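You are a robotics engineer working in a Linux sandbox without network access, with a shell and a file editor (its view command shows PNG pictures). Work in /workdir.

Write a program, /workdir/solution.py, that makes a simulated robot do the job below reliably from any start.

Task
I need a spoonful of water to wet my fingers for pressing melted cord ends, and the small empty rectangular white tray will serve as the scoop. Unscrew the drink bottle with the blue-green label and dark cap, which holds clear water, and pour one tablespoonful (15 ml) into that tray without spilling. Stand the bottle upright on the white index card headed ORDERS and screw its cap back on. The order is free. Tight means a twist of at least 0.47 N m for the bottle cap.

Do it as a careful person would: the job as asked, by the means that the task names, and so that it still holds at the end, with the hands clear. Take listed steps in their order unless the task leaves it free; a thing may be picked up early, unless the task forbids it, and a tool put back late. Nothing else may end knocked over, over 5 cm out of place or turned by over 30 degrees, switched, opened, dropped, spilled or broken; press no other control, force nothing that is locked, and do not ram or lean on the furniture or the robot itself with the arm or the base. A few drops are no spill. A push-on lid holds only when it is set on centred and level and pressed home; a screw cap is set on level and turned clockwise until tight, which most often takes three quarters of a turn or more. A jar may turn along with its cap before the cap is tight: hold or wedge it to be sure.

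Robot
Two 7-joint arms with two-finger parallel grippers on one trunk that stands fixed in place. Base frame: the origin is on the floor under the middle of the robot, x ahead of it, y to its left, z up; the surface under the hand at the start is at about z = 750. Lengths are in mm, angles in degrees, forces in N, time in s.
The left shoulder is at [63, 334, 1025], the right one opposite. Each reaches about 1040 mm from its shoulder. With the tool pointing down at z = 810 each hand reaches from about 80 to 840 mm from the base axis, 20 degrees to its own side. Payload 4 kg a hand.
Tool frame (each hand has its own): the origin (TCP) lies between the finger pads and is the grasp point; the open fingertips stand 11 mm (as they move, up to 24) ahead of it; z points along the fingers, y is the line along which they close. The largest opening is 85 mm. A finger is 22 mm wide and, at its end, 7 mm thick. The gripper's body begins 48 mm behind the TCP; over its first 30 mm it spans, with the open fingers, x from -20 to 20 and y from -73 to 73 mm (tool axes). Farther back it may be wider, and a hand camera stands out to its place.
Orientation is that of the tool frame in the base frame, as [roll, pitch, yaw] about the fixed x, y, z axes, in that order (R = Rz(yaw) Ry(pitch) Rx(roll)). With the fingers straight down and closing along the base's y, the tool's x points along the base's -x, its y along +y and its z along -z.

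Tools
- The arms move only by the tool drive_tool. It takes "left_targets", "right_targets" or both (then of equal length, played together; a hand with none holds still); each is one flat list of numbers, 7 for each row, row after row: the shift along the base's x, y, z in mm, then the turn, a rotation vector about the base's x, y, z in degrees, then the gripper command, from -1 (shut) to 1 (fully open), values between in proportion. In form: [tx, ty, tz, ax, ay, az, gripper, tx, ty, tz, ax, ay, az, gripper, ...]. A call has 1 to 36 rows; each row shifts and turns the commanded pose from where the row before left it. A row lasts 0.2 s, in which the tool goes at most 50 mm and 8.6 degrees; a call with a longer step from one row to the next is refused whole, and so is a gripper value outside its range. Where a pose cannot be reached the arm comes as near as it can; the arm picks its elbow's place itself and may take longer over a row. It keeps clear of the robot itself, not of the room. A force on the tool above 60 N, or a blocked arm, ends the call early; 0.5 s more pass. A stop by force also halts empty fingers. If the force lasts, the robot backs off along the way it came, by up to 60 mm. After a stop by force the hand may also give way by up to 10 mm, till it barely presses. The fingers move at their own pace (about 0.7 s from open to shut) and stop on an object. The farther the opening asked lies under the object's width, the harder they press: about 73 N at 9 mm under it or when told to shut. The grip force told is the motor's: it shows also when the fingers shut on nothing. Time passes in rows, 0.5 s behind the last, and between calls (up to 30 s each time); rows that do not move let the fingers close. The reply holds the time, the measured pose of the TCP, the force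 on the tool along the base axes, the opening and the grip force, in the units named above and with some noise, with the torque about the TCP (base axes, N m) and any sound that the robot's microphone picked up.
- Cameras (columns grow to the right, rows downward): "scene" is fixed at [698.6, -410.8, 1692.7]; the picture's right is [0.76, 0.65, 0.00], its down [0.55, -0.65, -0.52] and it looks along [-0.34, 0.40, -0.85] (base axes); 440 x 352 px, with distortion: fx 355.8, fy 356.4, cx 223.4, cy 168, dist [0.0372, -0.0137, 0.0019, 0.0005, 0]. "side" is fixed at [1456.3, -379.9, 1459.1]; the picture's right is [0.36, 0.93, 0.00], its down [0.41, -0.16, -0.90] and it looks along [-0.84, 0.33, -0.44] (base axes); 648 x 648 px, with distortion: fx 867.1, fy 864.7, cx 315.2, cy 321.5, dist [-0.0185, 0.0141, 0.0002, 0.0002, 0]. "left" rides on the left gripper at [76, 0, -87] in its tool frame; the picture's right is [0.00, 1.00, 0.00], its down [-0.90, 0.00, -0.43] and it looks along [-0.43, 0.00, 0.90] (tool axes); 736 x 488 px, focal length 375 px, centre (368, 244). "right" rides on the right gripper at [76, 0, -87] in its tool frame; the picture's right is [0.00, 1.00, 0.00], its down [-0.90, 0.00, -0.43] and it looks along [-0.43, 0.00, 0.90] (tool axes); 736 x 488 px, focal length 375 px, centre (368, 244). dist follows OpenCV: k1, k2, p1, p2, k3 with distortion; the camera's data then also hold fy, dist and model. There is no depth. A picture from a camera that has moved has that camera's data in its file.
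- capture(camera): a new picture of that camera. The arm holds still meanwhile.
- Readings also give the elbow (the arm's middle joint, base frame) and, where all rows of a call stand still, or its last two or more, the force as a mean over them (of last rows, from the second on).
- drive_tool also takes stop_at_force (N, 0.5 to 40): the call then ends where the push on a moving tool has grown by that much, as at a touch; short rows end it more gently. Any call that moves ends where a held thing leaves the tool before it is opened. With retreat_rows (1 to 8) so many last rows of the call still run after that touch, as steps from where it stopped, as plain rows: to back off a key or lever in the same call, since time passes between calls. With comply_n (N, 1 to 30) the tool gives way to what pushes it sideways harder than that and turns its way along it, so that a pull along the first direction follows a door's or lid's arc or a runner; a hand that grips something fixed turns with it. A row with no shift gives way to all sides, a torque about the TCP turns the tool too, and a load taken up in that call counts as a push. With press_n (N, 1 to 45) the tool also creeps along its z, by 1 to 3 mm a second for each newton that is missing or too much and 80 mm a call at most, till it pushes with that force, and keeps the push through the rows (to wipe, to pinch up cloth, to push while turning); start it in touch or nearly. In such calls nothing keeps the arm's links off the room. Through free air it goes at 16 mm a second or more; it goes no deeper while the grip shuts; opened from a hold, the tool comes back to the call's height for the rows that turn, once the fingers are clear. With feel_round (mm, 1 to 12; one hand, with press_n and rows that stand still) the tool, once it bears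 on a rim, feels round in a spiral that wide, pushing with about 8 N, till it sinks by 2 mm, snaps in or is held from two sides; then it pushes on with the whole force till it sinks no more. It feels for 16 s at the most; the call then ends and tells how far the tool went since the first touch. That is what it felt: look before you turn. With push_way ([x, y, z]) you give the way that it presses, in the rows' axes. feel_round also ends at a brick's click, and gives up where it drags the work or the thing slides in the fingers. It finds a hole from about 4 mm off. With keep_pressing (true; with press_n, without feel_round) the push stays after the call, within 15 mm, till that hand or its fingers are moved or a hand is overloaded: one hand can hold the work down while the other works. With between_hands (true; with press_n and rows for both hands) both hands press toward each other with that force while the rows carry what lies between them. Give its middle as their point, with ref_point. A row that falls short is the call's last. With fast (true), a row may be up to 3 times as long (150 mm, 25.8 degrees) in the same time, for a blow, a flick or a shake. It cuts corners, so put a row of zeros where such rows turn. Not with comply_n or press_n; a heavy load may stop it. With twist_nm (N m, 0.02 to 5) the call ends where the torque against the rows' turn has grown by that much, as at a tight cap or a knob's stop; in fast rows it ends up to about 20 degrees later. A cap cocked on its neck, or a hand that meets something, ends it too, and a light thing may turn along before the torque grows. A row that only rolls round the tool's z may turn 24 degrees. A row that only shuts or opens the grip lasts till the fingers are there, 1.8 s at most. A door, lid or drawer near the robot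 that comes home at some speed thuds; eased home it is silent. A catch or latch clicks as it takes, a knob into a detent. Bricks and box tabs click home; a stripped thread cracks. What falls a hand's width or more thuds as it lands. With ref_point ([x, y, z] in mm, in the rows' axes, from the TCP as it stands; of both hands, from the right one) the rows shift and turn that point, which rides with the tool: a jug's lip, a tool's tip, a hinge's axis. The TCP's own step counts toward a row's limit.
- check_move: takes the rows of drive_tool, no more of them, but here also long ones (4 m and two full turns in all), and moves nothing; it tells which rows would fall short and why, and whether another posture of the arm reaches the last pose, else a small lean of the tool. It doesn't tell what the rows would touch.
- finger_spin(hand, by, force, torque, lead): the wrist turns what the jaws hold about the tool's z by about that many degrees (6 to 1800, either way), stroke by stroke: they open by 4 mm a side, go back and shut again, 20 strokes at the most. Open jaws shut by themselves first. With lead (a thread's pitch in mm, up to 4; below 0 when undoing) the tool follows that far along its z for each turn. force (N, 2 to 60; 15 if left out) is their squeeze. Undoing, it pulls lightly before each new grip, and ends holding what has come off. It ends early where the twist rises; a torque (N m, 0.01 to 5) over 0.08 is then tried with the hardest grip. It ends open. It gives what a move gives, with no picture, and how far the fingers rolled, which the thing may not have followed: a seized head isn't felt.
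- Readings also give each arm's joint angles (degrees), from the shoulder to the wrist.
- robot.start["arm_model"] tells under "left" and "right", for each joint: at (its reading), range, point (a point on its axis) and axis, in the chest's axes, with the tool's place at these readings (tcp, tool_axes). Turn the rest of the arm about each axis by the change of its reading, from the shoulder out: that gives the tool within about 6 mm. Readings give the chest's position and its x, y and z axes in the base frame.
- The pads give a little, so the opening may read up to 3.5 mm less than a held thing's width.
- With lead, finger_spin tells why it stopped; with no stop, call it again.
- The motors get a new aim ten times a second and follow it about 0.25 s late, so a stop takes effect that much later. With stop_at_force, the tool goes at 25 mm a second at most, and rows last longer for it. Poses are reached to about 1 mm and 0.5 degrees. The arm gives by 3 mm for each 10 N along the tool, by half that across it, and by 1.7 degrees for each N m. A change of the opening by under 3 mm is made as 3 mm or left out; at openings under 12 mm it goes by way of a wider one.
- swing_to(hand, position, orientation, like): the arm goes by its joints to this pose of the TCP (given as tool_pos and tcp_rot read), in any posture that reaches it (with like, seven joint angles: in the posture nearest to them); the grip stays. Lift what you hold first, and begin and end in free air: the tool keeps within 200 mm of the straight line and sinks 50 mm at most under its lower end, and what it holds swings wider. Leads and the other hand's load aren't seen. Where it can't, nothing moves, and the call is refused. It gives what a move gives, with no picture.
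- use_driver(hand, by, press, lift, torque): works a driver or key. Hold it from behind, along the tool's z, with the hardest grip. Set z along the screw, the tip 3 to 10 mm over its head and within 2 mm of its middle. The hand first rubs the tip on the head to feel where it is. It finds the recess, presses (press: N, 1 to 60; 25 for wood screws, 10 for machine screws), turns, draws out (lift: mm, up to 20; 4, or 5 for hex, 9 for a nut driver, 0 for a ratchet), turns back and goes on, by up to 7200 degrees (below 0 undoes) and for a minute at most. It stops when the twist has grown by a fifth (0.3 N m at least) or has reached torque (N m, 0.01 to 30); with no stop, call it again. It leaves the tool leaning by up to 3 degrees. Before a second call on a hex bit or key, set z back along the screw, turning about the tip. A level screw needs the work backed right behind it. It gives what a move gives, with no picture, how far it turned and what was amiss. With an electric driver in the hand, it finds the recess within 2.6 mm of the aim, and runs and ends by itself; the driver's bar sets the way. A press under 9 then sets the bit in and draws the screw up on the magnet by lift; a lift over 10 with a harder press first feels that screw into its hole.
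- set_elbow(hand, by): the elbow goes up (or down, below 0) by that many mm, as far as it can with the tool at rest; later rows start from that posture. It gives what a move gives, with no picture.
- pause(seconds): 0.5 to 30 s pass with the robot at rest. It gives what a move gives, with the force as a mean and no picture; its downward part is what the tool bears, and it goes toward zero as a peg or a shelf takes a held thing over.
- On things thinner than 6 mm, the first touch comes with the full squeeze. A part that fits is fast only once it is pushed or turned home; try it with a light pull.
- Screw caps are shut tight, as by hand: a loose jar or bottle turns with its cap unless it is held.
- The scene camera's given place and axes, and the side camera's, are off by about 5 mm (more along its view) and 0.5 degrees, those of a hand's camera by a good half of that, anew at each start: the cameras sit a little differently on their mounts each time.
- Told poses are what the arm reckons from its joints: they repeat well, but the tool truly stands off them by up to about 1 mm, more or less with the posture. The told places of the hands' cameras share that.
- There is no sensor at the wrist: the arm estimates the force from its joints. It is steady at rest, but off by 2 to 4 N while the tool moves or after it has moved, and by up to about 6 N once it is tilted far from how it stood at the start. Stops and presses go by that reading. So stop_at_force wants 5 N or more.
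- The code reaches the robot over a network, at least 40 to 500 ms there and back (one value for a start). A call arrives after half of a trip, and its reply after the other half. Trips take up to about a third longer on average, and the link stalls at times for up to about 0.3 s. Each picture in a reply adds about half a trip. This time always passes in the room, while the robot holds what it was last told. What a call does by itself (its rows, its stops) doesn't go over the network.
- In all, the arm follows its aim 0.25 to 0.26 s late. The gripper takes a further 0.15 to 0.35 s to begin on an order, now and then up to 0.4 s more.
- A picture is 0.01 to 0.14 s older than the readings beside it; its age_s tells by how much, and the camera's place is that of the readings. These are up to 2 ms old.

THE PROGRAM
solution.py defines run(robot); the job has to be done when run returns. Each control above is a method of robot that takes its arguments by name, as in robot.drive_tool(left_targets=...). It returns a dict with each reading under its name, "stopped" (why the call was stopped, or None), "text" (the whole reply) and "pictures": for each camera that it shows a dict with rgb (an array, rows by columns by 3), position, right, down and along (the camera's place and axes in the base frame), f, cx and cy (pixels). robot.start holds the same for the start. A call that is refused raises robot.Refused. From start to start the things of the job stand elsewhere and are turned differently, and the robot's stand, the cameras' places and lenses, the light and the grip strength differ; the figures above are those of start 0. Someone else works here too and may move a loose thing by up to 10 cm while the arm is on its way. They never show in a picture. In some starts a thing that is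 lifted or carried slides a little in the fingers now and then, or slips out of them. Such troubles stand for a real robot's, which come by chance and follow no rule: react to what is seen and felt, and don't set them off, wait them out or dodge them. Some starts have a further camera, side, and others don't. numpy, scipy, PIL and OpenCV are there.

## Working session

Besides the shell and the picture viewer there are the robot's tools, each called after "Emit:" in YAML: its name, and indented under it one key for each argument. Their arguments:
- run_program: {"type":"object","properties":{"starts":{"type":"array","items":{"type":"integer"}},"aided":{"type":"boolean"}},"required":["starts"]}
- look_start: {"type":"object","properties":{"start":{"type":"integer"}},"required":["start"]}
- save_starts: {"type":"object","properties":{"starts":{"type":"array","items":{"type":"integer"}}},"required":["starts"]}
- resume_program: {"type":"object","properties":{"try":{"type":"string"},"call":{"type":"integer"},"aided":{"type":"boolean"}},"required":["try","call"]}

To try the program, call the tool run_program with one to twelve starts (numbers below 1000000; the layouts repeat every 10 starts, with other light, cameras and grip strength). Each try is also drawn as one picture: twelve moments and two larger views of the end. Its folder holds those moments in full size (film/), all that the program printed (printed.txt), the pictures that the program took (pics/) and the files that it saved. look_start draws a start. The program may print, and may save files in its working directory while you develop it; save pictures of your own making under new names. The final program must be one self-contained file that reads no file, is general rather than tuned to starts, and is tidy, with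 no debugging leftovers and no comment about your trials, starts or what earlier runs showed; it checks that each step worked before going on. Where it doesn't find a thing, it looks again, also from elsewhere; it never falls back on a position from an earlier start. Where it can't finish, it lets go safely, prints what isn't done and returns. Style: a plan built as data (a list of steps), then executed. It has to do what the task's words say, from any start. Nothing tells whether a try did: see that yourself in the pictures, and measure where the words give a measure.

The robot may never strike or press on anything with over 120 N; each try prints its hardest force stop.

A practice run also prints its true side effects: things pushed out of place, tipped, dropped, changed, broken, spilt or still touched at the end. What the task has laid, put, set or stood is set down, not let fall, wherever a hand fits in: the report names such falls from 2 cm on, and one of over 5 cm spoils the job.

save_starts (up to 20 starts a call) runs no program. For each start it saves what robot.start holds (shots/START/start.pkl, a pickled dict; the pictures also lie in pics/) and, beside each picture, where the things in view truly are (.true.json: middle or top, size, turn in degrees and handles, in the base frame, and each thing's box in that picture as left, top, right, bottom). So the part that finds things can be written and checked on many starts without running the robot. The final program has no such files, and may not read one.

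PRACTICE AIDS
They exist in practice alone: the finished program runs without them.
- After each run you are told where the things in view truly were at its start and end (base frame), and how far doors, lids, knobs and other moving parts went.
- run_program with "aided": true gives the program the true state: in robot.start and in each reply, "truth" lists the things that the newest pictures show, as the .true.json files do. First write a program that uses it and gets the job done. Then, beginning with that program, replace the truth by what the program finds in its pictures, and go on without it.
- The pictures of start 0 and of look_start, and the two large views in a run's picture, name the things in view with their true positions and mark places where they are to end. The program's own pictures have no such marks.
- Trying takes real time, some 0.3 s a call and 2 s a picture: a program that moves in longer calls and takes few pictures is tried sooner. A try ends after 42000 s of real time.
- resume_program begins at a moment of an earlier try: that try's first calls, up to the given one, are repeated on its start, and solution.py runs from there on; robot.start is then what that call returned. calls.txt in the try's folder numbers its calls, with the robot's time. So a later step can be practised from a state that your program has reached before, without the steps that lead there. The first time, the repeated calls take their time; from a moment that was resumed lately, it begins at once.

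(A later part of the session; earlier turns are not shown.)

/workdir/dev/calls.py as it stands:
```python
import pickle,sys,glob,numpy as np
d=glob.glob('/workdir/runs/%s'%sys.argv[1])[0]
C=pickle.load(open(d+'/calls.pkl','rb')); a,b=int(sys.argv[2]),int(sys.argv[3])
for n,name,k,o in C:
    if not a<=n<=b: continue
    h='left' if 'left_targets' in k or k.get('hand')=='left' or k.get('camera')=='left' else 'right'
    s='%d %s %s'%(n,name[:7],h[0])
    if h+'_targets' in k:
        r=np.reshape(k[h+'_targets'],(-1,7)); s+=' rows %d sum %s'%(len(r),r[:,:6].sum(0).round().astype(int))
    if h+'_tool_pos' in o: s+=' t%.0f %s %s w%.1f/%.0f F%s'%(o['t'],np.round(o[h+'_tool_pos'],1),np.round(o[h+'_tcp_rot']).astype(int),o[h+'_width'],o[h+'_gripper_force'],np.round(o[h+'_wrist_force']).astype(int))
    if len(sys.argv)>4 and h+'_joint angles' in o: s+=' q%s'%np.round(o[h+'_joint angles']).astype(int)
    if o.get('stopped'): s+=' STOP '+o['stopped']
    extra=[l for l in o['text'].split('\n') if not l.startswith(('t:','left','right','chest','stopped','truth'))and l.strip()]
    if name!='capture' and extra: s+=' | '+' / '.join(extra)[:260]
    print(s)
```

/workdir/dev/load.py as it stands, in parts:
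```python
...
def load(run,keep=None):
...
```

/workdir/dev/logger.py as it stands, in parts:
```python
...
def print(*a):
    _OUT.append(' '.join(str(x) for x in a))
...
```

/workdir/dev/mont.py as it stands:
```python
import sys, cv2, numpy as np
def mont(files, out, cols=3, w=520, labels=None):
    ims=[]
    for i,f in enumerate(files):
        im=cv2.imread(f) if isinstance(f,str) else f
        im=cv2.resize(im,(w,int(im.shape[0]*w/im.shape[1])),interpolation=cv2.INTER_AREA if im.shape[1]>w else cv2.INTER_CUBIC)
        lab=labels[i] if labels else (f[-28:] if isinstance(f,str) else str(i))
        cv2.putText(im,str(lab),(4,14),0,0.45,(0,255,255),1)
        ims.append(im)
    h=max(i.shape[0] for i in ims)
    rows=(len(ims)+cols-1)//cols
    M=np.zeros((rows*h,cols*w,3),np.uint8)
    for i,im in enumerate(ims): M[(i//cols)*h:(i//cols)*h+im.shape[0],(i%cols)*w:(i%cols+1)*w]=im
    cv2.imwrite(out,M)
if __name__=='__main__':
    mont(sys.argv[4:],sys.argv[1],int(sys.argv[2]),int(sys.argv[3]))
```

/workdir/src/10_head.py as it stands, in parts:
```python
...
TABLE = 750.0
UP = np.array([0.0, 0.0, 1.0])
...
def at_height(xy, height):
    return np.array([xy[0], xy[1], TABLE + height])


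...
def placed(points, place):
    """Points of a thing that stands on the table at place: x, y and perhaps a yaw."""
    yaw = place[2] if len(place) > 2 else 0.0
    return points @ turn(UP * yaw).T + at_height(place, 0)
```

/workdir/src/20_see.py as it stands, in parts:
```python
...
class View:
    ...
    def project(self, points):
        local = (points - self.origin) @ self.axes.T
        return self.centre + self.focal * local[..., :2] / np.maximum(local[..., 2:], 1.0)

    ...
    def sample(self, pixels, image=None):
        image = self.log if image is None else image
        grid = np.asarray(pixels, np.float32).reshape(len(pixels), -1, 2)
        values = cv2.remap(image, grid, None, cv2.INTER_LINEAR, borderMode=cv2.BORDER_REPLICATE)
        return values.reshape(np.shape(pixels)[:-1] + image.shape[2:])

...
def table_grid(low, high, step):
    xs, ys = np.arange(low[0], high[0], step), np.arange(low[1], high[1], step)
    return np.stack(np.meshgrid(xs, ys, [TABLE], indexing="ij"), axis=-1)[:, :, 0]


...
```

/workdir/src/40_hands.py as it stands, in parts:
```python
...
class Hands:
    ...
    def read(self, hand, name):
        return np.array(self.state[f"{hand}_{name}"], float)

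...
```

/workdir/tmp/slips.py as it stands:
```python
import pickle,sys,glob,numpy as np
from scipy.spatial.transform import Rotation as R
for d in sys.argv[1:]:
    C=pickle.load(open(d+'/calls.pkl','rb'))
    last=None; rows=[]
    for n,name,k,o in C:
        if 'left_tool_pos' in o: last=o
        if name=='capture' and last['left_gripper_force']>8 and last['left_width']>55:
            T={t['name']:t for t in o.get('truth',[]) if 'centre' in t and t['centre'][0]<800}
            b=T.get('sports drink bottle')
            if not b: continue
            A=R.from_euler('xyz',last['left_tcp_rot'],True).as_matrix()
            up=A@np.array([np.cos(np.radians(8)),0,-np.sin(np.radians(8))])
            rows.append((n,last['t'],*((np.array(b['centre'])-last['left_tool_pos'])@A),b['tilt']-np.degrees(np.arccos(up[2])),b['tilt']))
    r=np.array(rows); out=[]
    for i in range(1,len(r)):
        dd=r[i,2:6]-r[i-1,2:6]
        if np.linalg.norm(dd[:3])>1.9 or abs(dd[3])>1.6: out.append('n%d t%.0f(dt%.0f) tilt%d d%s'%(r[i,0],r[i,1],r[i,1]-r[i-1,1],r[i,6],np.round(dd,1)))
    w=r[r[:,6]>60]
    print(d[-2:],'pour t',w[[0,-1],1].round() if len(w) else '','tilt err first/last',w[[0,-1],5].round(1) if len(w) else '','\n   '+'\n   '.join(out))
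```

Emit:
run_program:
  starts: [70,71,73,75,76,77]
  aided: true

```text
start 70: the program ran to its end; ended at 712 s after 297 calls; force stops 0; side effects: bead tray tipped; spilled 13 ml or g; bead tray was pushed out of place; bead tray is still touched; something was spilt; picture: runs/011_start70/film.png
truly, at the start (base frame, mm): sports drink bottle middle [522.0, -91.0, 852.0], turned 133.0 degrees; bead tray middle [499.0, -247.0, 759.0], turned -153.0 degrees; index card middle [421.0, 361.0, 751.0], turned -162.0 degrees; bottle cap middle [522.0, -91.0, 950.0], turned 133.0 degrees; shaker lid middle [677.0, 185.0, 831.0], turned -52.0 degrees; pepper dial middle [676.0, 186.0, 830.0], turned to 90.0 degrees (shut 0.0, open 90.0); shaker lid middle [706.0, 148.0, 831.0], turned -70.0 degrees; salt dial middle [707.0, 148.0, 830.0], turned to 0.0 degrees (shut 0.0, open 90.0); pepper shaker middle [677.0, 185.0, 791.0], turned -52.0 degrees; paracord middle [630.0, 103.0, 753.0]; salt shaker middle [706.0, 148.0, 791.0], turned -70.0 degrees
truly, at the end (base frame, mm): sports drink bottle middle [423.0, 364.0, 854.0], turned -169.0 degrees; bead tray middle [532.0, -314.0, 881.0], turned -153.0 degrees; index card middle [421.0, 361.0, 751.0], turned -162.0 degrees; bottle cap middle [423.0, 364.0, 952.0], turned 92.0 degrees; paracord middle [653.0, -365.0, 753.0]; beaded sleeve middle [724.0, -301.0, 758.0], turned 130.0 degrees; lighter middle [729.0, -297.0, 758.0], turned 130.0 degrees; paracord offcut middle [571.0, -506.0, 752.0]; spark wheel middle [755.0, -272.0, 758.0], turned to 0.0 degrees (shut 0.0, open 360.0); right sunglasses arm middle [761.0, -144.0, 773.0], turned to 0.0 degrees (shut 0.0, open 90.0);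 left sunglasses arm middle [746.0, -24.0, 773.0], turned to -0.0 degrees (shut 0.0, open 82.0); sunglasses middle [820.0, -74.0, 771.0], turned -82.0 degrees; paracord offcut middle [566.0, 476.0, 752.0]; bottle cap middle [902.0, -140.0, 950.0], turned -80.0 degrees; sports drink bottle middle [902.0, -140.0, 852.0], turned -80.0 degrees; paracord middle [630.0, 103.0, 753.0]
truly, parts that move: pepper dial turns from 0 (shut) to 90 (open) degrees: 90 at the start, 90 to 90 on the way, 90 at the end; salt dial turns from 0 (shut) to 90 (open) degrees: 0 at the start, 0 to 0 on the way, 0 at the end; right sunglasses arm turns from 0 (shut) to 90 (open) degrees: 0 at the start, 0 to 0 on the way, 0 at the end; left sunglasses arm turns from 0 (shut) to 82 (open) degrees: -0 at the start, -0 to -0 on the way, -0 at the end; spark wheel turns from 0 (shut) to 360 (open) degrees: 0 at the start, 0 to 0 on the way, 0 at the end; gas lever slides from 0 (shut) to 3 (open) mm: -0 at the start, -0 to -0 on the way, -0 at the end; green plunger slides from 0 (shut) to 4 (open) mm: -0 at the start, -0 to -0 on the way, -0 at the end

start 71: the program ran to its end; ended at 416 s after 171 calls; force stops 0; side effects: bead tray tipped; spilled 16 ml or g; bead tray was pushed out of place; bead tray is still touched; something was spilt; picture: runs/011_start71/film.png
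truly, at the start (base frame, mm): sports drink bottle middle [520.0, 50.0, 852.0], turned -57.0 degrees; bead tray middle [332.0, -115.0, 759.0], turned 159.0 degrees; index card middle [452.0, 343.0, 751.0], turned -115.0 degrees; bottle cap middle [520.0, 50.0, 950.0], turned -57.0 degrees; shaker lid middle [677.0, 135.0, 831.0], turned -52.0 degrees; pepper dial middle [676.0, 136.0, 830.0], turned to 90.0 degrees (shut 0.0, open 90.0); shaker lid middle [706.0, 98.0, 831.0], turned -70.0 degrees; salt dial middle [707.0, 98.0, 830.0], turned to 0.0 degrees (shut 0.0, open 90.0); paracord middle [630.0, 53.0, 753.0]; pepper shaker middle [677.0, 135.0, 791.0], turned -52.0 degrees
truly, at the end (base frame, mm): sports drink bottle middle [447.0, 341.0, 854.0], turned -31.0 degrees; bead tray middle [245.0, -82.0, 864.0], turned -20.0 degrees; index card middle [452.0, 343.0, 751.0], turned -115.0 degrees; bottle cap middle [447.0, 341.0, 952.0], turned -119.0 degrees; paracord offcut middle [566.0, 426.0, 752.0]; paracord middle [630.0, 53.0, 753.0]
truly, parts that move: pepper dial turns from 0 (shut) to 90 (open) degrees: 90 at the start, 90 to 90 on the way, 90 at the end; salt dial turns from 0 (shut) to 90 (open) degrees: 0 at the start, 0 to 0 on the way, 0 at the end; left sunglasses arm turns from 0 (shut) to 82 (open) degrees: -0 at the start, -0 to -0 on the way, -0 at the end; right sunglasses arm turns from 0 (shut) to 90 (open) degrees: 0 at the start, 0 to 0 on the way, 0 at the end; spark wheel turns from 0 (shut) to 360 (open) degrees: 0 at the start, 0 to 0 on the way, 0 at the end

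start 73: the program ran to its end; ended at 461 s after 199 calls; force stops 0; side effects: bead tray was pushed out of place; bead tray is still touched; something was spilt; picture: runs/011_start73/film.png
truly, at the start (base frame, mm): sports drink bottle middle [490.0, -19.0, 852.0], turned 40.0 degrees; bead tray middle [295.0, -270.0, 759.0], turned 64.0 degrees; index card middle [370.0, 280.0, 751.0], turned -89.0 degrees; bottle cap middle [490.0, -19.0, 950.0], turned 40.0 degrees; shaker lid middle [627.0, 185.0, 831.0], turned -52.0 degrees; pepper dial middle [626.0, 186.0, 830.0], turned to 90.0 degrees (shut 0.0, open 90.0); shaker lid middle [656.0, 148.0, 831.0], turned -70.0 degrees; salt dial middle [657.0, 148.0, 830.0], turned to 0.0 degrees (shut 0.0, open 90.0); paracord middle [603.0, -365.0, 753.0]; pepper shaker middle [627.0, 185.0, 791.0], turned -52.0 degrees; right sunglasses arm middle [711.0, -144.0, 773.0], turned to 0.0 degrees (shut 0.0, open 90.0); beaded sleeve middle [674.0, -301.0, 758.0], turned 130.0 degrees; lighter middle [679.0, -297.0, 758.0], turned 130.0 degrees; spark wheel middle [705.0, -272.0, 758.0], turned to 0.0 degrees (shut 0.0, open 360.0); salt shaker middle [656.0, 148.0, 791.0], turned -70.0 degrees; paracord middle [580.0, 103.0, 753.0]
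truly, at the end (base frame, mm): sports drink bottle middle [369.0, 278.0, 854.0], turned 73.0 degrees; bead tray middle [303.0, -274.0, 790.0], turned 64.0 degrees; index card middle [370.0, 280.0, 751.0], turned -89.0 degrees; bottle cap middle [369.0, 278.0, 952.0], turned -41.0 degrees; paracord middle [603.0, -365.0, 753.0]; paracord offcut middle [521.0, -506.0, 752.0]; beaded sleeve middle [674.0, -301.0, 758.0], turned 130.0 degrees; lighter middle [679.0, -297.0, 758.0], turned 130.0 degrees; paracord offcut middle [516.0, 476.0, 752.0]; right sunglasses arm middle [711.0, -144.0, 773.0], turned to 0.0 degrees (shut 0.0, open 90.0); shaker lid middle [627.0, 185.0, 831.0], turned -52.0 degrees; pepper dial middle [626.0, 186.0, 830.0], turned to 90.0 degrees (shut 0.0, open 90.0)
truly, parts that move: pepper dial turns from 0 (shut) to 90 (open) degrees: 90 at the start, 90 to 90 on the way, 90 at the end; salt dial turns from 0 (shut) to 90 (open) degrees: 0 at the start, 0 to 0 on the way, 0 at the end; right sunglasses arm turns from 0 (shut) to 90 (open) degrees: 0 at the start, 0 to 0 on the way, 0 at the end; spark wheel turns from 0 (shut) to 360 (open) degrees: 0 at the start, 0 to 0 on the way, 0 at the end; left sunglasses arm turns from 0 (shut) to 82 (open) degrees: -0 at the start, -0 to -0 on the way, -0 at the end; gas lever slides from 0 (shut) to 3 (open) mm: -0 at the start, -0 to -0 on the way, -0 at the end

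start 75: the program ran to its end; ended at 653 s after 263 calls; force stops 0; side effects: bead tray tipped; spilled 15 ml or g; bead tray was pushed out of place; bead tray is still touched; something was spilt; picture: runs/011_start75/film.png
truly, at the start (base frame, mm): sports drink bottle middle [511.0, -101.0, 852.0], turned -177.0 degrees; bead tray middle [468.0, -304.0, 759.0], turned -167.0 degrees; index card middle [420.0, 321.0, 751.0], turned 84.0 degrees; bottle cap middle [511.0, -101.0, 950.0], turned -177.0 degrees; shaker lid middle [627.0, 135.0, 831.0], turned -52.0 degrees; pepper dial middle [626.0, 136.0, 830.0], turned to 90.0 degrees (shut 0.0, open 90.0)
truly, at the end (base frame, mm): sports drink bottle middle [422.0, 323.0, 854.0], turned -133.0 degrees; bead tray middle [485.0, -376.0, 882.0], turned -167.0 degrees; index card middle [420.0, 321.0, 751.0], turned 84.0 degrees; bottle cap middle [422.0, 323.0, 952.0], turned 134.0 degrees; paracord middle [603.0, -415.0, 753.0]; beaded sleeve middle [674.0, -351.0, 758.0], turned 130.0 degrees; paracord offcut middle [521.0, -556.0, 752.0]; right sunglasses arm middle [711.0, -194.0, 773.0], turned to 0.0 degrees (shut 0.0, open 90.0); left sunglasses arm middle [696.0, -74.0, 773.0], turned to -0.0 degrees (shut 0.0, open 82.0); paracord offcut middle [516.0, 426.0, 752.0]; sunglasses middle [770.0, -124.0, 771.0], turned -82.0 degrees; paracord middle [580.0, 53.0, 753.0]
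truly, parts that move: pepper dial turns from 0 (shut) to 90 (open) degrees: 90 at the start, 90 to 90 on the way, 90 at the end; salt dial turns from 0 (shut) to 90 (open) degrees: 0 at the start, 0 to 0 on the way, 0 at the end; left sunglasses arm turns from 0 (shut) to 82 (open) degrees: -0 at the start, -0 to -0 on the way, -0 at the end; right sunglasses arm turns from 0 (shut) to 90 (open) degrees: 0 at the start, 0 to 0 on the way, 0 at the end; gas lever slides from 0 (shut) to 3 (open) mm: -0 at the start, -0 to -0 on the way, -0 at the end; spark wheel turns from 0 (shut) to 360 (open) degrees: 0 at the start, 0 to 0 on the way, 0 at the end

start 76: the program ran to its end; ended at 415 s after 159 calls; force stops 0; side effects: spilled 3 ml or g; something was spilt; picture: runs/011_start76/film.png
truly, at the start (base frame, mm): sports drink bottle middle [496.0, 129.0, 852.0], turned 72.0 degrees; bead tray middle [282.0, -16.0, 759.0], turned 3.0 degrees; index card middle [310.0, 253.0, 751.0], turned -27.0 degrees; bottle cap middle [496.0, 129.0, 950.0], turned 72.0 degrees; shaker lid middle [656.0, 148.0, 831.0], turned -70.0 degrees; salt dial middle [657.0, 148.0, 830.0], turned to 0.0 degrees (shut 0.0, open 90.0); paracord middle [580.0, 103.0, 753.0]; shaker lid middle [626.0, 186.0, 831.0], turned -52.0 degrees; pepper dial middle [626.0, 186.0, 830.0], turned to 90.0 degrees (shut 0.0, open 90.0); left sunglasses arm middle [696.0, -23.0, 773.0], turned to -0.0 degrees (shut 0.0, open 82.0); right sunglasses arm middle [711.0, -144.0, 773.0], turned to 0.0 degrees (shut 0.0, open 90.0); salt shaker middle [656.0, 148.0, 791.0], turned -70.0 degrees; pepper shaker middle [626.0, 186.0, 791.0], turned -52.0 degrees
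truly, at the end (base frame, mm): sports drink bottle middle [310.0, 255.0, 854.0], turned 92.0 degrees; bead tray middle [285.0, -16.0, 759.0], turned 3.0 degrees; index card middle [310.0, 253.0, 751.0], turned -27.0 degrees; paracord middle [580.0, 103.0, 753.0]; bottle cap middle [310.0, 255.0, 952.0], turned -12.0 degrees; pepper shaker middle [626.0, 186.0, 791.0], turned -52.0 degrees; shaker lid middle [626.0, 186.0, 831.0], turned -52.0 degrees; left sunglasses arm middle [696.0, -23.0, 773.0], turned to -0.0 degrees (shut 0.0, open 82.0); paracord offcut middle [516.0, 476.0, 752.0]; paracord middle [603.0, -365.0, 753.0]
truly, parts that move: salt dial turns from 0 (shut) to 90 (open) degrees: 0 at the start, 0 to 0 on the way, 0 at the end; pepper dial turns from 0 (shut) to 90 (open) degrees: 90 at the start, 90 to 90 on the way, 90 at the end; left sunglasses arm turns from 0 (shut) to 82 (open) degrees: -0 at the start, -0 to -0 on the way, -0 at the end; right sunglasses arm turns from 0 (shut) to 90 (open) degrees: 0 at the start, 0 to 0 on the way, 0 at the end; spark wheel turns from 0 (shut) to 360 (open) degrees: 0 at the start, 0 to 0 on the way, 0 at the end

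start 77: the program ran to its end; ended at 689 s after 294 calls; force stops 0; side effects: bead tray tipped; spilled 15 ml or g; bead tray was pushed out of place; bead tray is still touched; something was spilt; picture: runs/011_start77/film.png
truly, at the start (base frame, mm): sports drink bottle middle [540.0, 141.0, 852.0], turned 52.0 degrees; bead tray middle [378.0, 26.0, 759.0], turned 139.0 degrees; index card middle [415.0, 443.0, 751.0], turned -133.0 degrees; bottle cap middle [540.0, 141.0, 950.0], turned 52.0 degrees
truly, at the end (base frame, mm): sports drink bottle middle [413.0, 443.0, 854.0], turned 118.0 degrees; bead tray middle [450.0, -37.0, 865.0], turned -40.0 degrees; index card middle [411.0, 442.0, 751.0], turned -131.0 degrees; bottle cap middle [413.0, 443.0, 952.0], turned 6.0 degrees; paracord middle [630.0, 153.0, 753.0]; left sunglasses arm middle [746.0, 26.0, 773.0], turned to -0.0 degrees (shut 0.0, open 82.0); shaker lid middle [706.0, 198.0, 831.0], turned -70.0 degrees; salt dial middle [707.0, 198.0, 830.0], turned to 0.0 degrees (shut 0.0, open 90.0); shaker lid middle [677.0, 235.0, 831.0], turned -52.0 degrees; pepper dial middle [676.0, 236.0, 830.0], turned to 90.0 degrees (shut 0.0, open 90.0); right sunglasses arm middle [761.0, -94.0, 773.0], turned to 0.0 degrees (shut 0.0, open 90.0); salt shaker middle [706.0, 198.0, 791.0], turned -70.0 degrees; pepper shaker middle [677.0, 235.0, 791.0], turned -52.0 degrees; paracord middle [653.0, -315.0, 753.0]; beaded sleeve middle [725.0, -251.0, 758.0], turned 130.0 degrees; lighter middle [729.0, -247.0, 758.0], turned 130.0 degrees
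truly, parts that move: pepper dial turns from 0 (shut) to 90 (open) degrees: 90 at the start, 90 to 90 on the way, 90 at the end; salt dial turns from 0 (shut) to 90 (open) degrees: 0 at the start, 0 to 0 on the way, 0 at the end; left sunglasses arm turns from 0 (shut) to 82 (open) degrees: -0 at the start, -0 to -0 on the way, -0 at the end; right sunglasses arm turns from 0 (shut) to 90 (open) degrees: 0 at the start, 0 to 0 on the way, 0 at the end
```

```bash
cd /workdir; for s in 70 71 73 75 76 77; do echo "== $s"; cat runs/011_start$s/out.txt | grep -v -E '^(squeeze|reach_for_cap|survey|clear_|bring_)' | cut -c1-130; done
```

```text
== 70
water [182.9 183.9]
close_in t=106 -> True | bottle [522.6 -92.1] L 65.9/33 R 85.3/0
take_bottle t=106 ->  | bottle [522.9 -93.3] L 65.9/33 R 85.3/0
spin -720 it has come off its thread and is still held | -380.0 strokes: 3 z 219.70000000000005
unscrew t=147 ->  | bottle [524.4 -93.1] L 65.9/33 R 40.5/62
watch_tray t=170 ->  | bottle [524.4 -93.1] L 65.9/33 R 40.5/61
  slid False -1/0.30 0/0.61
  sip 90.14 exp 1.5
  slid False -1/0.28 0/0.61
  saw 0.26 seen 3.1 poured 3.1
  sip 90.46 exp 6.9
  slid False -1/0.30 0/0.62
  saw 0.32 seen 4.0 poured 4.2
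  sip 90.85 exp 8.2
  slid False -1/0.28 0/0.62
pour_round t=197 -> False | bottle [524.4 -93.1] L 65.9/33 R 40.5/61
water [175.  176.5]
close_in t=240 -> True | bottle [524.9 -93. ] L 65.9/35 R 40.5/62
GAUGE 7.7 (reckoned 8.2) steady False onset off 0.00
watch_tray t=240 ->  | bottle [524.9 -93. ] L 65.9/35 R 40.5/62
  slid False -1/0.31 -1/0.60
pour_round t=251 -> False | bottle [524.9 -93. ] L 65.9/35 R 40.5/61
water [174.7 176.3]
close_in t=289 -> True | bottle [525.7 -92.9] L 65.9/33 R 40.5/61
GAUGE 7.9 (reckoned 7.7) steady False onset off 0.00
watch_tray t=289 ->  | bottle [525.7 -92.9] L 65.9/33 R 40.5/61
  slid False -1/0.32 0/0.60
pour_round t=300 -> False | bottle [525.7 -92.9] L 65.9/33 R 40.5/61
water [175.1 176.7]
close_in t=337 -> True | bottle [526.8 -92.7] L 65.7/34 R 40.5/61
GAUGE 7.5 (reckoned 7.9) steady False onset off 0.00
watch_tray t=337 ->  | bottle [526.8 -92.7] L 65.7/34 R 40.5/61
  slid False 1/0.30 0/0.59
  sip 91.04 exp 11.5
  slid False 1/0.30 0/0.59
  saw 0.37 seen 16.1 poured 16.1
pour_round t=353 -> True | bottle [526.8 -92.7] L 65.7/34 R 40.5/61
water [170.6 172.3]
close_in t=388 -> True | bottle [527.  -92.7] L 65.7/35 R 40.5/61
GAUGE 12.0 (reckoned 16.1) steady True onset off -0.06
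watch_tray t=388 ->  | bottle [527.  -92.7] L 65.7/35 R 40.5/61
  slid False 1/0.33 0/0.59
pour_round t=399 -> False | bottle [527.  -92.7] L 65.7/35 R 40.5/61
water [170.3 172.4]
close_in t=440 -> True | bottle [528.1 -92.5] L 65.7/33 R 40.5/61
GAUGE 12.1 (reckoned 12.0) steady False onset off -0.06
watch_tray t=440 ->  | bottle [528.1 -92.5] L 65.7/33 R 40.5/61
  slid False 1/0.22 0/0.58
pour_round t=452 -> False | bottle [528.1 -92.5] L 65.7/33 R 40.5/61
water [170.4 172.3]
close_in t=491 -> True | bottle [528.5 -92.4] L 65.9/30 R 40.5/62
GAUGE 12.1 (reckoned 12.1) steady False onset off -0.06
watch_tray t=491 ->  | bottle [528.5 -92.4] L 65.9/30 R 40.5/62
  slid False 1/0.22 0/0.57
pour_round t=503 -> False | bottle [528.5 -92.4] L 65.9/30 R 40.5/61
water [169.6 172. ]
close_in t=540 -> True | bottle [529.1 -92.3] L 65.7/28 R 40.5/60
GAUGE 12.6 (reckoned 12.1) steady False onset off -0.06
Not done: pour a tablespoonful into the tray: only about 13 ml came out
stand_bottle t=540 ->  | bottle [529.1 -92.3] L 65.7/28 R 40.5/60
set_cap_on t=572 -> True | bottle [ 529.5 -106.3] L 65.2/27 R 40.5/61
spin 900 the twist at the wrist rose to the torque asked for | 263.0 strokes: 4 z 209.29999999999995
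screw_on t=622 ->  | bottle [ 531.4 -102.7] L 65.2/26 R 62.0/0
carry t=676 ->  | bottle [421.4 362.3] L 40.7/36 R 62.0/0
carry_to_card t=683 ->  | bottle [422.8 364.8] L 62.4/0 R 62.0/0
dump None
_dump t=712 ->  | bottle [422.8 364.8] L 62.4/0 R 2.8/57
== 71
water [176.2 176. ]
close_in t=98 -> True | bottle [522.   49.4] L 66.4/30 R 85.2/0
take_bottle t=98 ->  | bottle [521.7  47.2] L 66.4/30 R 85.2/0
spin -720 it has come off its thread and is still held | -360.0 strokes: 3 z 220.20000000000005
unscrew t=134 ->  | bottle [521.8  47.4] L 66.4/31 R 40.8/54
watch_tray t=156 ->  | bottle [521.8  47.4] L 66.4/31 R 40.8/54
  slid False 0/0.79 0/0.77
  sip 90.51 exp 1.5
  slid False 0/0.79 0/0.76
  saw 0.21 seen 2.5 poured 2.5
  sip 90.92 exp 6.1
  slid False 0/0.79 0/0.76
  saw 0.43 seen 5.5 poured 5.6
  sip 91.12 exp 9.6
  slid False 0/0.80 0/0.76
  saw 0.62 seen 8.7 poured 9.1
  sip 91.17 exp 12.5
  slid False 0/0.79 0/0.76
  saw 0.78 seen 12.4 poured 12.5
  sip 91.02 exp 14.7
  slid False 0/0.79 0/0.77
  saw 0.82 seen 13.4 poured 14.4
pour_round t=188 -> True | bottle [521.8  47.4] L 66.4/31 R 40.8/54
water [162.4 162.8]
close_in t=221 -> True | bottle [523.4  47.6] L 66.0/33 R 40.8/53
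GAUGE 13.4 (reckoned 14.4) steady True onset off -0.10
watch_tray t=221 ->  | bottle [523.4  47.6] L 66.0/33 R 40.8/53
  slid False 0/0.79 0/0.75
  sip 90.77 exp 14.7
  slid False 0/0.79 0/0.75
  saw 0.37 seen 18.6 poured 18.6
pour_round t=236 -> True | bottle [523.4  47.6] L 66.0/33 R 40.4/54
water [161.5 161.8]
close_in t=274 -> True | bottle [525.6  48. ] L 66.0/34 R 40.4/54
GAUGE 14.4 (reckoned 18.6) steady True onset off -0.06
pour_spoonful t=274 ->  | bottle [525.6  48. ] L 66.0/34 R 40.4/54
stand_bottle t=274 ->  | bottle [525.6  48. ] L 66.0/34 R 40.4/54
set_cap_on t=296 -> True | bottle [523.5  42.9] L 66.0/33 R 40.4/54
spin 900 the twist at the wrist rose to the torque asked for | 259.0 strokes: 4 z 208.79999999999995
screw_on t=339 ->  | bottle [524.6  44.5] L 65.2/26 R 63.2/0
carry t=383 ->  | bottle [451. 341.] L 40.8/45 R 63.2/0
carry_to_card t=390 ->  | bottle [448.3 340.4] L 62.8/0 R 63.2/0
dump None
_dump t=416 ->  | bottle [448.3 340.4] L 62.8/0 R 2.8/49
== 73
water [191.3 192.7]
close_in t=97 -> True | bottle [489.9 -19.3] L 65.2/34 R 85.2/0
take_bottle t=97 ->  | bottle [489.8 -19.9] L 65.2/34 R 85.2/0
spin -720 it has come off its thread and is still held | -370.0 strokes: 3 z 219.70000000000005
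unscrew t=135 ->  | bottle [490.7 -18.9] L 64.4/30 R 40.4/76
watch_tray t=157 ->  | bottle [490.7 -18.9] L 64.4/30 R 40.4/76
  slid False 0/0.89 0/0.79
  sip 89.71 exp 1.5
  slid False 0/0.89 0/0.80
  saw 0.15 seen 1.7 poured 1.7
  sip 90.19 exp 4.8
  slid False 0/0.89 0/0.79
  saw 0.35 seen 4.4 poured 4.5
  sip 90.49 exp 8.5
  slid False 0/0.89 0/0.79
  saw 0.60 seen 8.3 poured 8.3
  sip 90.61 exp 12.1
  slid False 0/0.90 0/0.79
  saw 0.77 seen 12.1 poured 12.1
  sip 90.47 exp 14.6
  slid False 0/0.90 0/0.80
  saw 1.00 seen 18.6 poured 18.6
pour_round t=189 -> True | bottle [490.7 -18.9] L 64.8/30 R 40.4/76
water [177.7 180.5]
close_in t=222 -> True | bottle [488.7 -20. ] L 64.4/30 R 40.4/76
GAUGE 13.0 (reckoned 18.6) steady True onset off 0.10
watch_tray t=222 ->  | bottle [488.7 -20. ] L 64.4/30 R 40.4/76
  slid True 33/0.54 18/0.42
pour_round t=232 -> False | bottle [488.7 -20. ] L 64.4/31 R 40.4/76
water [177.3 179.9]
close_in t=269 -> True | bottle [489.  -27.8] L 64.4/27 R 40.4/75
GAUGE 13.4 (reckoned 13.0) steady False onset off 0.10
watch_tray t=269 ->  | bottle [489.  -27.8] L 64.4/27 R 40.4/75
  slid False 0/0.90 0/0.78
  sip 90.17 exp 14.7
  slid False 0/0.90 0/0.79
  saw 0.05 seen 14.9 poured 14.9
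pour_round t=283 -> True | bottle [489.  -27.8] L 64.4/27 R 40.4/76
water [175.2 177.5]
close_in t=314 -> True | bottle [489.3 -27.8] L 64.4/28 R 40.4/76
GAUGE 15.7 (reckoned 14.9) steady True onset off 0.00
pour_spoonful t=314 ->  | bottle [489.3 -27.8] L 64.4/28 R 40.4/76
stand_bottle t=314 ->  | bottle [489.3 -27.8] L 64.4/28 R 40.4/76
set_cap_on t=343 -> True | bottle [484.7 -32.9] L 64.8/33 R 40.4/76
spin 900 the twist at the wrist rose to the torque asked for | 264.0 strokes: 4 z 208.60000000000002
screw_on t=391 ->  | bottle [485.8 -32.2] L 64.4/29 R 62.0/0
carry t=431 ->  | bottle [370.4 279.5] L 40.4/44 R 62.0/0
carry_to_card t=438 ->  | bottle [370.7 278.4] L 62.4/0 R 62.0/0
dump it fell short
_dump t=461 ->  | bottle [370.7 278.4] L 62.4/0 R 2.8/70
== 75
water [192.5 194.1]
close_in t=112 -> True | bottle [ 512.4 -101.4] L 64.1/29 R 85.2/0
take_bottle t=112 ->  | bottle [ 512.6 -104.1] L 64.1/29 R 85.2/0
spin -720 it has come off its thread and is still held | -380.0 strokes: 3 z 220.0
unscrew t=150 ->  | bottle [ 512.8 -103.8] L 64.1/29 R 40.3/54
watch_tray t=175 ->  | bottle [ 512.8 -103.8] L 64.1/29 R 40.3/54
  slid False 0/0.71 0/0.88
  sip 89.65 exp 1.5
  slid False 0/0.71 0/0.88
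  saw 0.32 seen 3.9 poured 3.9
  sip 89.82 exp 7.8
  slid False 0/0.71 0/0.88
  saw 0.50 seen 6.6 poured 6.8
  sip 90.02 exp 10.8
  slid False 0/0.70 0/0.88
  saw 0.82 seen 13.3 poured 13.3
  sip 89.42 exp 13.3
  slid False 0/0.71 0/0.87
  saw 0.88 seen 14.9 poured 14.9
pour_round t=209 -> True | bottle [ 512.8 -103.8] L 64.1/29 R 40.3/54
water [179.7 181.7]
close_in t=253 -> True | bottle [ 514.4 -103.2] L 64.3/27 R 40.3/54
GAUGE 12.6 (reckoned 14.9) steady True onset off -0.52
watch_tray t=253 ->  | bottle [ 514.4 -103.2] L 64.3/27 R 40.3/54
  slid False 0/0.71 0/0.90
  sip 89.72 exp 14.5
  slid False 0/0.70 0/0.90
  saw 0.01 seen 13.0 poured 14.4
pour_round t=270 -> True | bottle [ 514.4 -103.2] L 64.3/27 R 40.3/54
water [179.5 181.4]
close_in t=317 -> True | bottle [ 514.7 -103.1] L 64.3/27 R 40.3/54
GAUGE 12.8 (reckoned 14.4) steady True onset off -0.38
watch_tray t=317 ->  | bottle [ 514.7 -103.1] L 64.3/27 R 40.3/54
  slid False 0/0.72 0/0.89
  sip 89.81 exp 14.6
  slid False 0/0.71 0/0.89
  saw 0.00 seen 12.9 poured 14.3
pour_round t=334 -> True | bottle [ 514.7 -103.1] L 64.3/27 R 40.3/54
water [178.9 180.8]
close_in t=376 -> True | bottle [ 515.4 -102.8] L 64.3/28 R 40.3/54
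GAUGE 13.5 (reckoned 14.3) steady True onset off -0.20
watch_tray t=376 ->  | bottle [ 515.4 -102.8] L 64.3/28 R 40.3/54
  slid False 0/0.78 0/0.83
  sip 89.79 exp 14.7
  slid False 0/0.78 0/0.83
  saw 0.01 seen 13.8 poured 14.6
pour_round t=394 -> True | bottle [ 515.4 -102.8] L 64.3/28 R 40.3/54
water [178.9 180.5]
close_in t=430 -> True | bottle [ 516.2 -102.5] L 64.3/29 R 40.3/54
GAUGE 13.6 (reckoned 14.6) steady True onset off -0.02
watch_tray t=430 ->  | bottle [ 516.2 -102.5] L 64.3/29 R 40.3/54
  slid False 0/0.78 0/0.83
  sip 89.92 exp 14.7
  slid False 0/0.78 0/0.83
  saw 0.36 seen 18.6 poured 18.6
pour_round t=448 -> True | bottle [ 516.2 -102.5] L 64.3/28 R 40.3/54
water [178.3 180. ]
close_in t=494 -> True | bottle [ 517.2 -102.2] L 64.1/28 R 40.3/53
GAUGE 14.2 (reckoned 18.6) steady True onset off 0.12
pour_spoonful t=494 ->  | bottle [ 517.2 -102.2] L 64.1/28 R 40.3/53
stand_bottle t=494 ->  | bottle [ 517.2 -102.2] L 64.1/28 R 40.3/53
set_cap_on t=516 -> True | bottle [ 517.4 -108.5] L 64.3/30 R 40.3/53
spin 900 the twist at the wrist rose to the torque asked for | 264.0 strokes: 4 z 208.60000000000002
screw_on t=567 ->  | bottle [ 519.1 -107.7] L 64.3/28 R 62.4/0
carry t=615 ->  | bottle [422.1 321.1] L 40.3/32 R 62.4/0
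carry_to_card t=623 ->  | bottle [423.6 322.5] L 62.4/0 R 62.4/0
dump None
_dump t=652 ->  | bottle [423.6 322.5] L 62.4/0 R 2.9/51
== 76
water [150.2 151.1]
close_in t=112 -> True | bottle [496.7 128.6] L 66.5/31 R 85.2/0
take_bottle t=112 ->  | bottle [496.  127.8] L 66.5/31 R 85.2/0
spin -720 it has come off its thread and is still held | -350.0 strokes: 3 z 219.70000000000005
unscrew t=148 ->  | bottle [496.3 127.7] L 65.3/24 R 40.5/66
watch_tray t=170 ->  | bottle [496.3 127.7] L 65.3/24 R 40.5/67
  slid False 0/0.85 -1/0.79
  sip 91.78 exp 1.5
  slid False 0/0.85 -1/0.79
  saw 0.21 seen 2.4 poured 2.4
  sip 92.19 exp 6.0
  slid False 0/0.85 -1/0.79
  saw 0.46 seen 5.9 poured 6.0
  sip 92.37 exp 10.0
  slid False 0/0.85 0/0.79
  saw 0.65 seen 9.5 poured 9.7
  sip 92.33 exp 12.7
  slid False 0/0.85 -1/0.78
  saw 0.82 seen 13.3 poured 13.3
  sip 91.93 exp 14.4
  slid False 0/0.86 0/0.79
  saw 0.84 seen 13.9 poured 14.1
pour_round t=204 -> True | bottle [496.3 127.7] L 65.3/24 R 40.5/67
water [136.5 137.1]
close_in t=242 -> True | bottle [498.5 128.1] L 65.3/25 R 40.5/66
GAUGE 13.9 (reckoned 14.1) steady True onset off -0.22
pour_spoonful t=242 ->  | bottle [498.5 128.1] L 65.3/25 R 40.5/66
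stand_bottle t=242 ->  | bottle [498.5 128.1] L 65.3/25 R 40.5/66
set_cap_on t=269 -> True | bottle [497.6 123.1] L 65.3/24 R 40.0/66
spin 900 the twist at the wrist rose to the torque asked for | 260.0 strokes: 4 z 208.89999999999998
screw_on t=314 ->  | bottle [499.  125.1] L 65.3/25 R 62.4/0
carry t=379 ->  | bottle [309.9 255.1] L 40.5/33 R 62.4/0
carry_to_card t=393 ->  | bottle [309.7 255. ] L 62.4/0 R 62.4/0
Not done: dump: the right hand did not get to [341. -13. 805.]: stopped in row 7 (right hand): the held thing left the tool; the c
== 77
water [176.3 177.6]
close_in t=106 -> True | bottle [540.1 140.6] L 65.6/27 R 85.3/0
take_bottle t=106 ->  | bottle [541. 140.] L 65.6/27 R 85.3/0
water [175.  176.4]
close_in t=149 -> True | bottle [500.3 100.1] L 65.6/25 R 85.3/0
spin -720 it has come off its thread and is still held | -360.0 strokes: 3 z 220.20000000000005
unscrew t=189 ->  | bottle [500.7  98.8] L 64.8/19 R 40.8/60
watch_tray t=209 ->  | bottle [500.7  98.8] L 64.8/19 R 40.5/56
  slid True 2/0.14 26/0.30
pour_round t=221 -> False | bottle [500.7  98.8] L 64.8/20 R 40.5/57
water [175.1 176.5]
close_in t=261 -> True | bottle [502.5  93.1] L 64.8/22 R 40.5/57
GAUGE -0.1 (reckoned 0.0) steady False onset off 0.00
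watch_tray t=261 ->  | bottle [502.5  93.1] L 64.8/22 R 40.5/57
  slid False 0/0.87 0/0.60
  sip 90.53 exp 1.5
  slid False 0/0.87 0/0.61
  saw 0.17 seen 2.0 poured 2.0
  sip 90.98 exp 5.2
  slid True 8/0.77 5/0.45
pour_round t=284 -> False | bottle [502.5  93.1] L 64.8/21 R 40.5/57
water [169.3 171. ]
close_in t=328 -> True | bottle [506.3  85.2] L 64.8/21 R 40.5/56
GAUGE 5.5 (reckoned 5.2) steady False onset off 0.00
watch_tray t=328 ->  | bottle [506.3  85.2] L 64.8/21 R 40.5/56
  slid False 1/0.86 0/0.59
  sip 91.36 exp 9.5
  slid False 1/0.85 0/0.58
  saw 0.20 seen 9.0 poured 9.0
  sip 91.46 exp 12.4
  slid True -26/0.58 -22/0.51
pour_round t=350 -> False | bottle [506.3  85.2] L 64.8/20 R 40.5/57
water [163.1 164.8]
close_in t=396 -> True | bottle [506.3  85.2] L 64.8/22 R 40.5/57
GAUGE 11.7 (reckoned 12.4) steady False onset off 0.00
watch_tray t=396 ->  | bottle [506.3  85.2] L 64.8/22 R 40.5/57
  slid False 1/0.85 0/0.60
  sip 91.27 exp 14.2
  slid False 0/0.88 0/0.62
  saw 0.06 seen 13.2 poured 13.8
  sip 90.85 exp 14.7
  slid False 1/0.88 0/0.61
  saw 0.51 seen 18.6 poured 18.6
pour_round t=419 -> True | bottle [506.3  85.2] L 64.8/20 R 40.5/56
water [161.  162.5]
close_in t=468 -> True | bottle [506.2  85.1] L 64.0/27 R 40.5/56
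GAUGE 13.9 (reckoned 18.6) steady True onset off 0.30
pour_spoonful t=468 ->  | bottle [506.2  85.1] L 64.0/27 R 40.5/56
stand_bottle t=468 ->  | bottle [506.2  85.1] L 64.0/27 R 40.5/56
set_cap_on t=489 -> True | bottle [507.4  79.1] L 64.5/32 R 40.5/56
spin 900 the twist at the wrist rose to the torque asked for | 244.0 strokes: 4 z 209.5
screw_on t=539 ->  | bottle [508.5  79.7] L 64.0/27 R 62.4/0
carry t=593 ->  | bottle [416.5 442.5] L 40.8/29 R 62.4/0
carry t=620 ->  | bottle [411.5 443. ] L 41.3/32 R 62.4/0
carry t=650 ->  | bottle [413.  441.6] L 40.8/29 R 62.4/0
carry_to_card t=658 ->  | bottle [414.2 442.8] L 62.9/0 R 62.4/0
dump None
_dump t=688 ->  | bottle [414.2 442.8] L 62.9/0 R 2.7/54
```

```bash
cd /workdir && python3 tmp/slips.py runs/011_start*
```

```text
70 pour t [182. 503.] tilt err first/last [-0.4  0.5] 
   n192 t440(dt41) tilt0 d[-0.3 -0.1  2.1  0.1]
71 pour t [166. 236.] tilt err first/last [-0.   0.4] 
   n122 t283(dt47) tilt0 d[ 1.1  2.   1.4 -0.5]
73 pour t [167. 283.] tilt err first/last [-0.   0.4] 
   n92 t222(dt33) tilt0 d[0.2 0.  2.5 0.3]
   n97 t232(dt11) tilt84 d[-3.3 -0.1 -0.5 -0.3]
   n119 t269(dt36) tilt0 d[ 2.8  0.1 -1.1  0.3]
75 pour t [187. 448.] tilt err first/last [-0.1 -0.4] 
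   n91 t253(dt43) tilt0 d[-0.5 -1.2 -1.5 -0.2]
   n212 t502(dt54) tilt0 d[-0.7 -1.2  1.9  0.2]
76 pour t [181. 204.] tilt err first/last [-0.1  0.7] 
   n101 t254(dt50) tilt0 d[ 0.2  0.4  2.5 -1.1]
77 pour t [221. 419.] tilt err first/last [-3.8 -0.5] 
   n79 t221(dt12) tilt81 d[-4.1 -0.6 -1.7 -3.7]
   n99 t261(dt39) tilt0 d[4.8 1.3 9.5 3.3]
   n110 t284(dt6) tilt84 d[ 1.9 -0.1 -1.6 -1.1]
   n133 t328(dt44) tilt0 d[-1.9  0.   1.7  0.7]
   n144 t350(dt6) tilt84 d[ 7.   0.4 -0.8 -0. ]
   n167 t396(dt46) tilt0 d[-6.4 -0.3  1.8 -0.1]
```

```bash
cd /workdir && cat > tmp/a.py <<'EOF'
exec(open('/workdir/dev/load.py').read())
L=load('011_start76',lambda p:p['cam']=='right' and p['n']>60)
print([(p['n'],p['tag']) for p in L])
S=[p for p in L if p['tag'] in('pour_round','final')]
ims=[]
for p in S:
    c=p['v'].project(at_height((282,-16),5)).astype(int)
    im=cv2.copyMakeBorder(p['rgb'][...,::-1],200,200,200,200,0)[c[1]+200-125:c[1]+200+125,c[0]+200-150:c[0]+200+150]
    ims.append(cv2.resize(im,None,fx=1.5,fy=1.5,interpolation=cv2.INTER_CUBIC))
ims=ims[:2]+ims[-4:]
cv2.imwrite('tmp/a.png',np.vstack([np.hstack(ims[:3]),np.hstack(ims[3:])]))
EOF
python3 tmp/a.py; python3 dev/calls.py 011_start76 152 160
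```

```text
[(63, 'pour_round'), (66, 'pour_round'), (69, 'pour_round'), (72, 'pour_round'), (75, 'pour_round'), (101, 'set_cap_on'), (102, 'set_cap_on'), (110, 'screw_on'), (112, 'reach_for_cap'), (154, 'final')]
152 drive_t l rows 2 sum [0 0 1 0 0 0] t398 [ 420.   430.  1130.8] [-180    0    0] w62.4/0 F[ 0 -1  1]
153 drive_t r rows 16 sum [-140  381  -57    0    0   55] t402 [ 280.2  -18.2 1073.8] [180   0  54] w62.4/0 F[ 0 -1  0]
154 capture r
155 swing_t r t405 [341.1 -12.9 980.1] [180   0  93] w62.4/0 F[0 0 0]
156 drive_t r rows 2 sum [0 0 0 0 0 0] t406 [340.8 -12.1 980.1] [180   0  93] w30.4/0 F[-1  0  0]
157 drive_t r rows 18 sum [   0    0 -200    0    0    0] t411 [341.5 -12.2 779.8] [-180    0   93] w30.4/0 F[1 0 0]
158 drive_t r rows 4 sum [0 0 0 0 0 0] t413 [341.6 -12.2 779.9] [-180    0   93] w2.7/64 F[1 0 0]
159 drive_t r rows 7 sum [ 0  0 25  0  0  0] t415 [340.9 -12.4 804.9] [-180    0   93] w0.0/51 F[0 1 0] STOP stopped in row 7 (right hand): the held thing left the tool; the commanded pose is now the measured one
```

View /workdir/tmp/a.png

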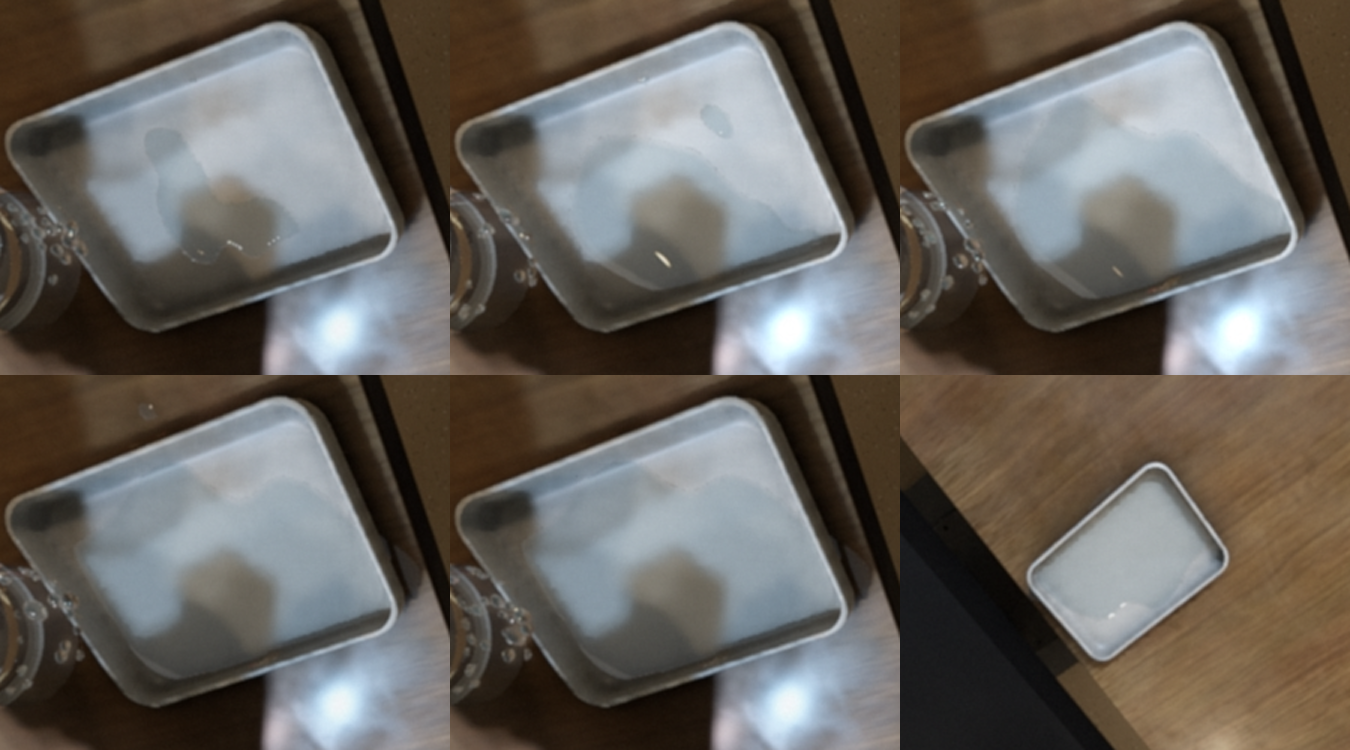

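```bash
cd /workdir && cat > tmp/a.py <<'EOF'
exec(open('/workdir/dev/load.py').read())
run=sys.argv[1]; k=[int(a) for a in sys.argv[2].split(',')]
L=load(run,lambda p:p['cam']=='right' and p['tag'] in('pour_round','watch_tray'))
t=L[0]['T']['bead tray']; t=np.array([*t['centre'][:2],t['yaw']],float)
L=[p for p in L if p['tag']=='pour_round']
g=table_grid((-110,-90),(110,90),0.5)-UP*TABLE
F=[cv2.GaussianBlur(p['v'].sample(p['v'].project(placed(g,t))),(0,0),1.5) for p in L]
print(len(F),[p['n'] for p in L])
ims=[];d=[]
for i in k:
    ims.append(np.clip(np.exp(F[i]*0.6)*9,0,255)[...,::-1]); c=F[i]-F[0]; c-=np.median(c,axis=(0,1)); d.append(np.clip(128+c*600,0,255)[...,::-1])
cv2.imwrite('tmp/a.png',np.vstack([np.hstack(ims),np.hstack(d)]).astype(np.uint8))
EOF
python3 tmp/a.py 011_start76 2,3,4,5
```

```text
6 [60, 63, 66, 69, 72, 75]
```

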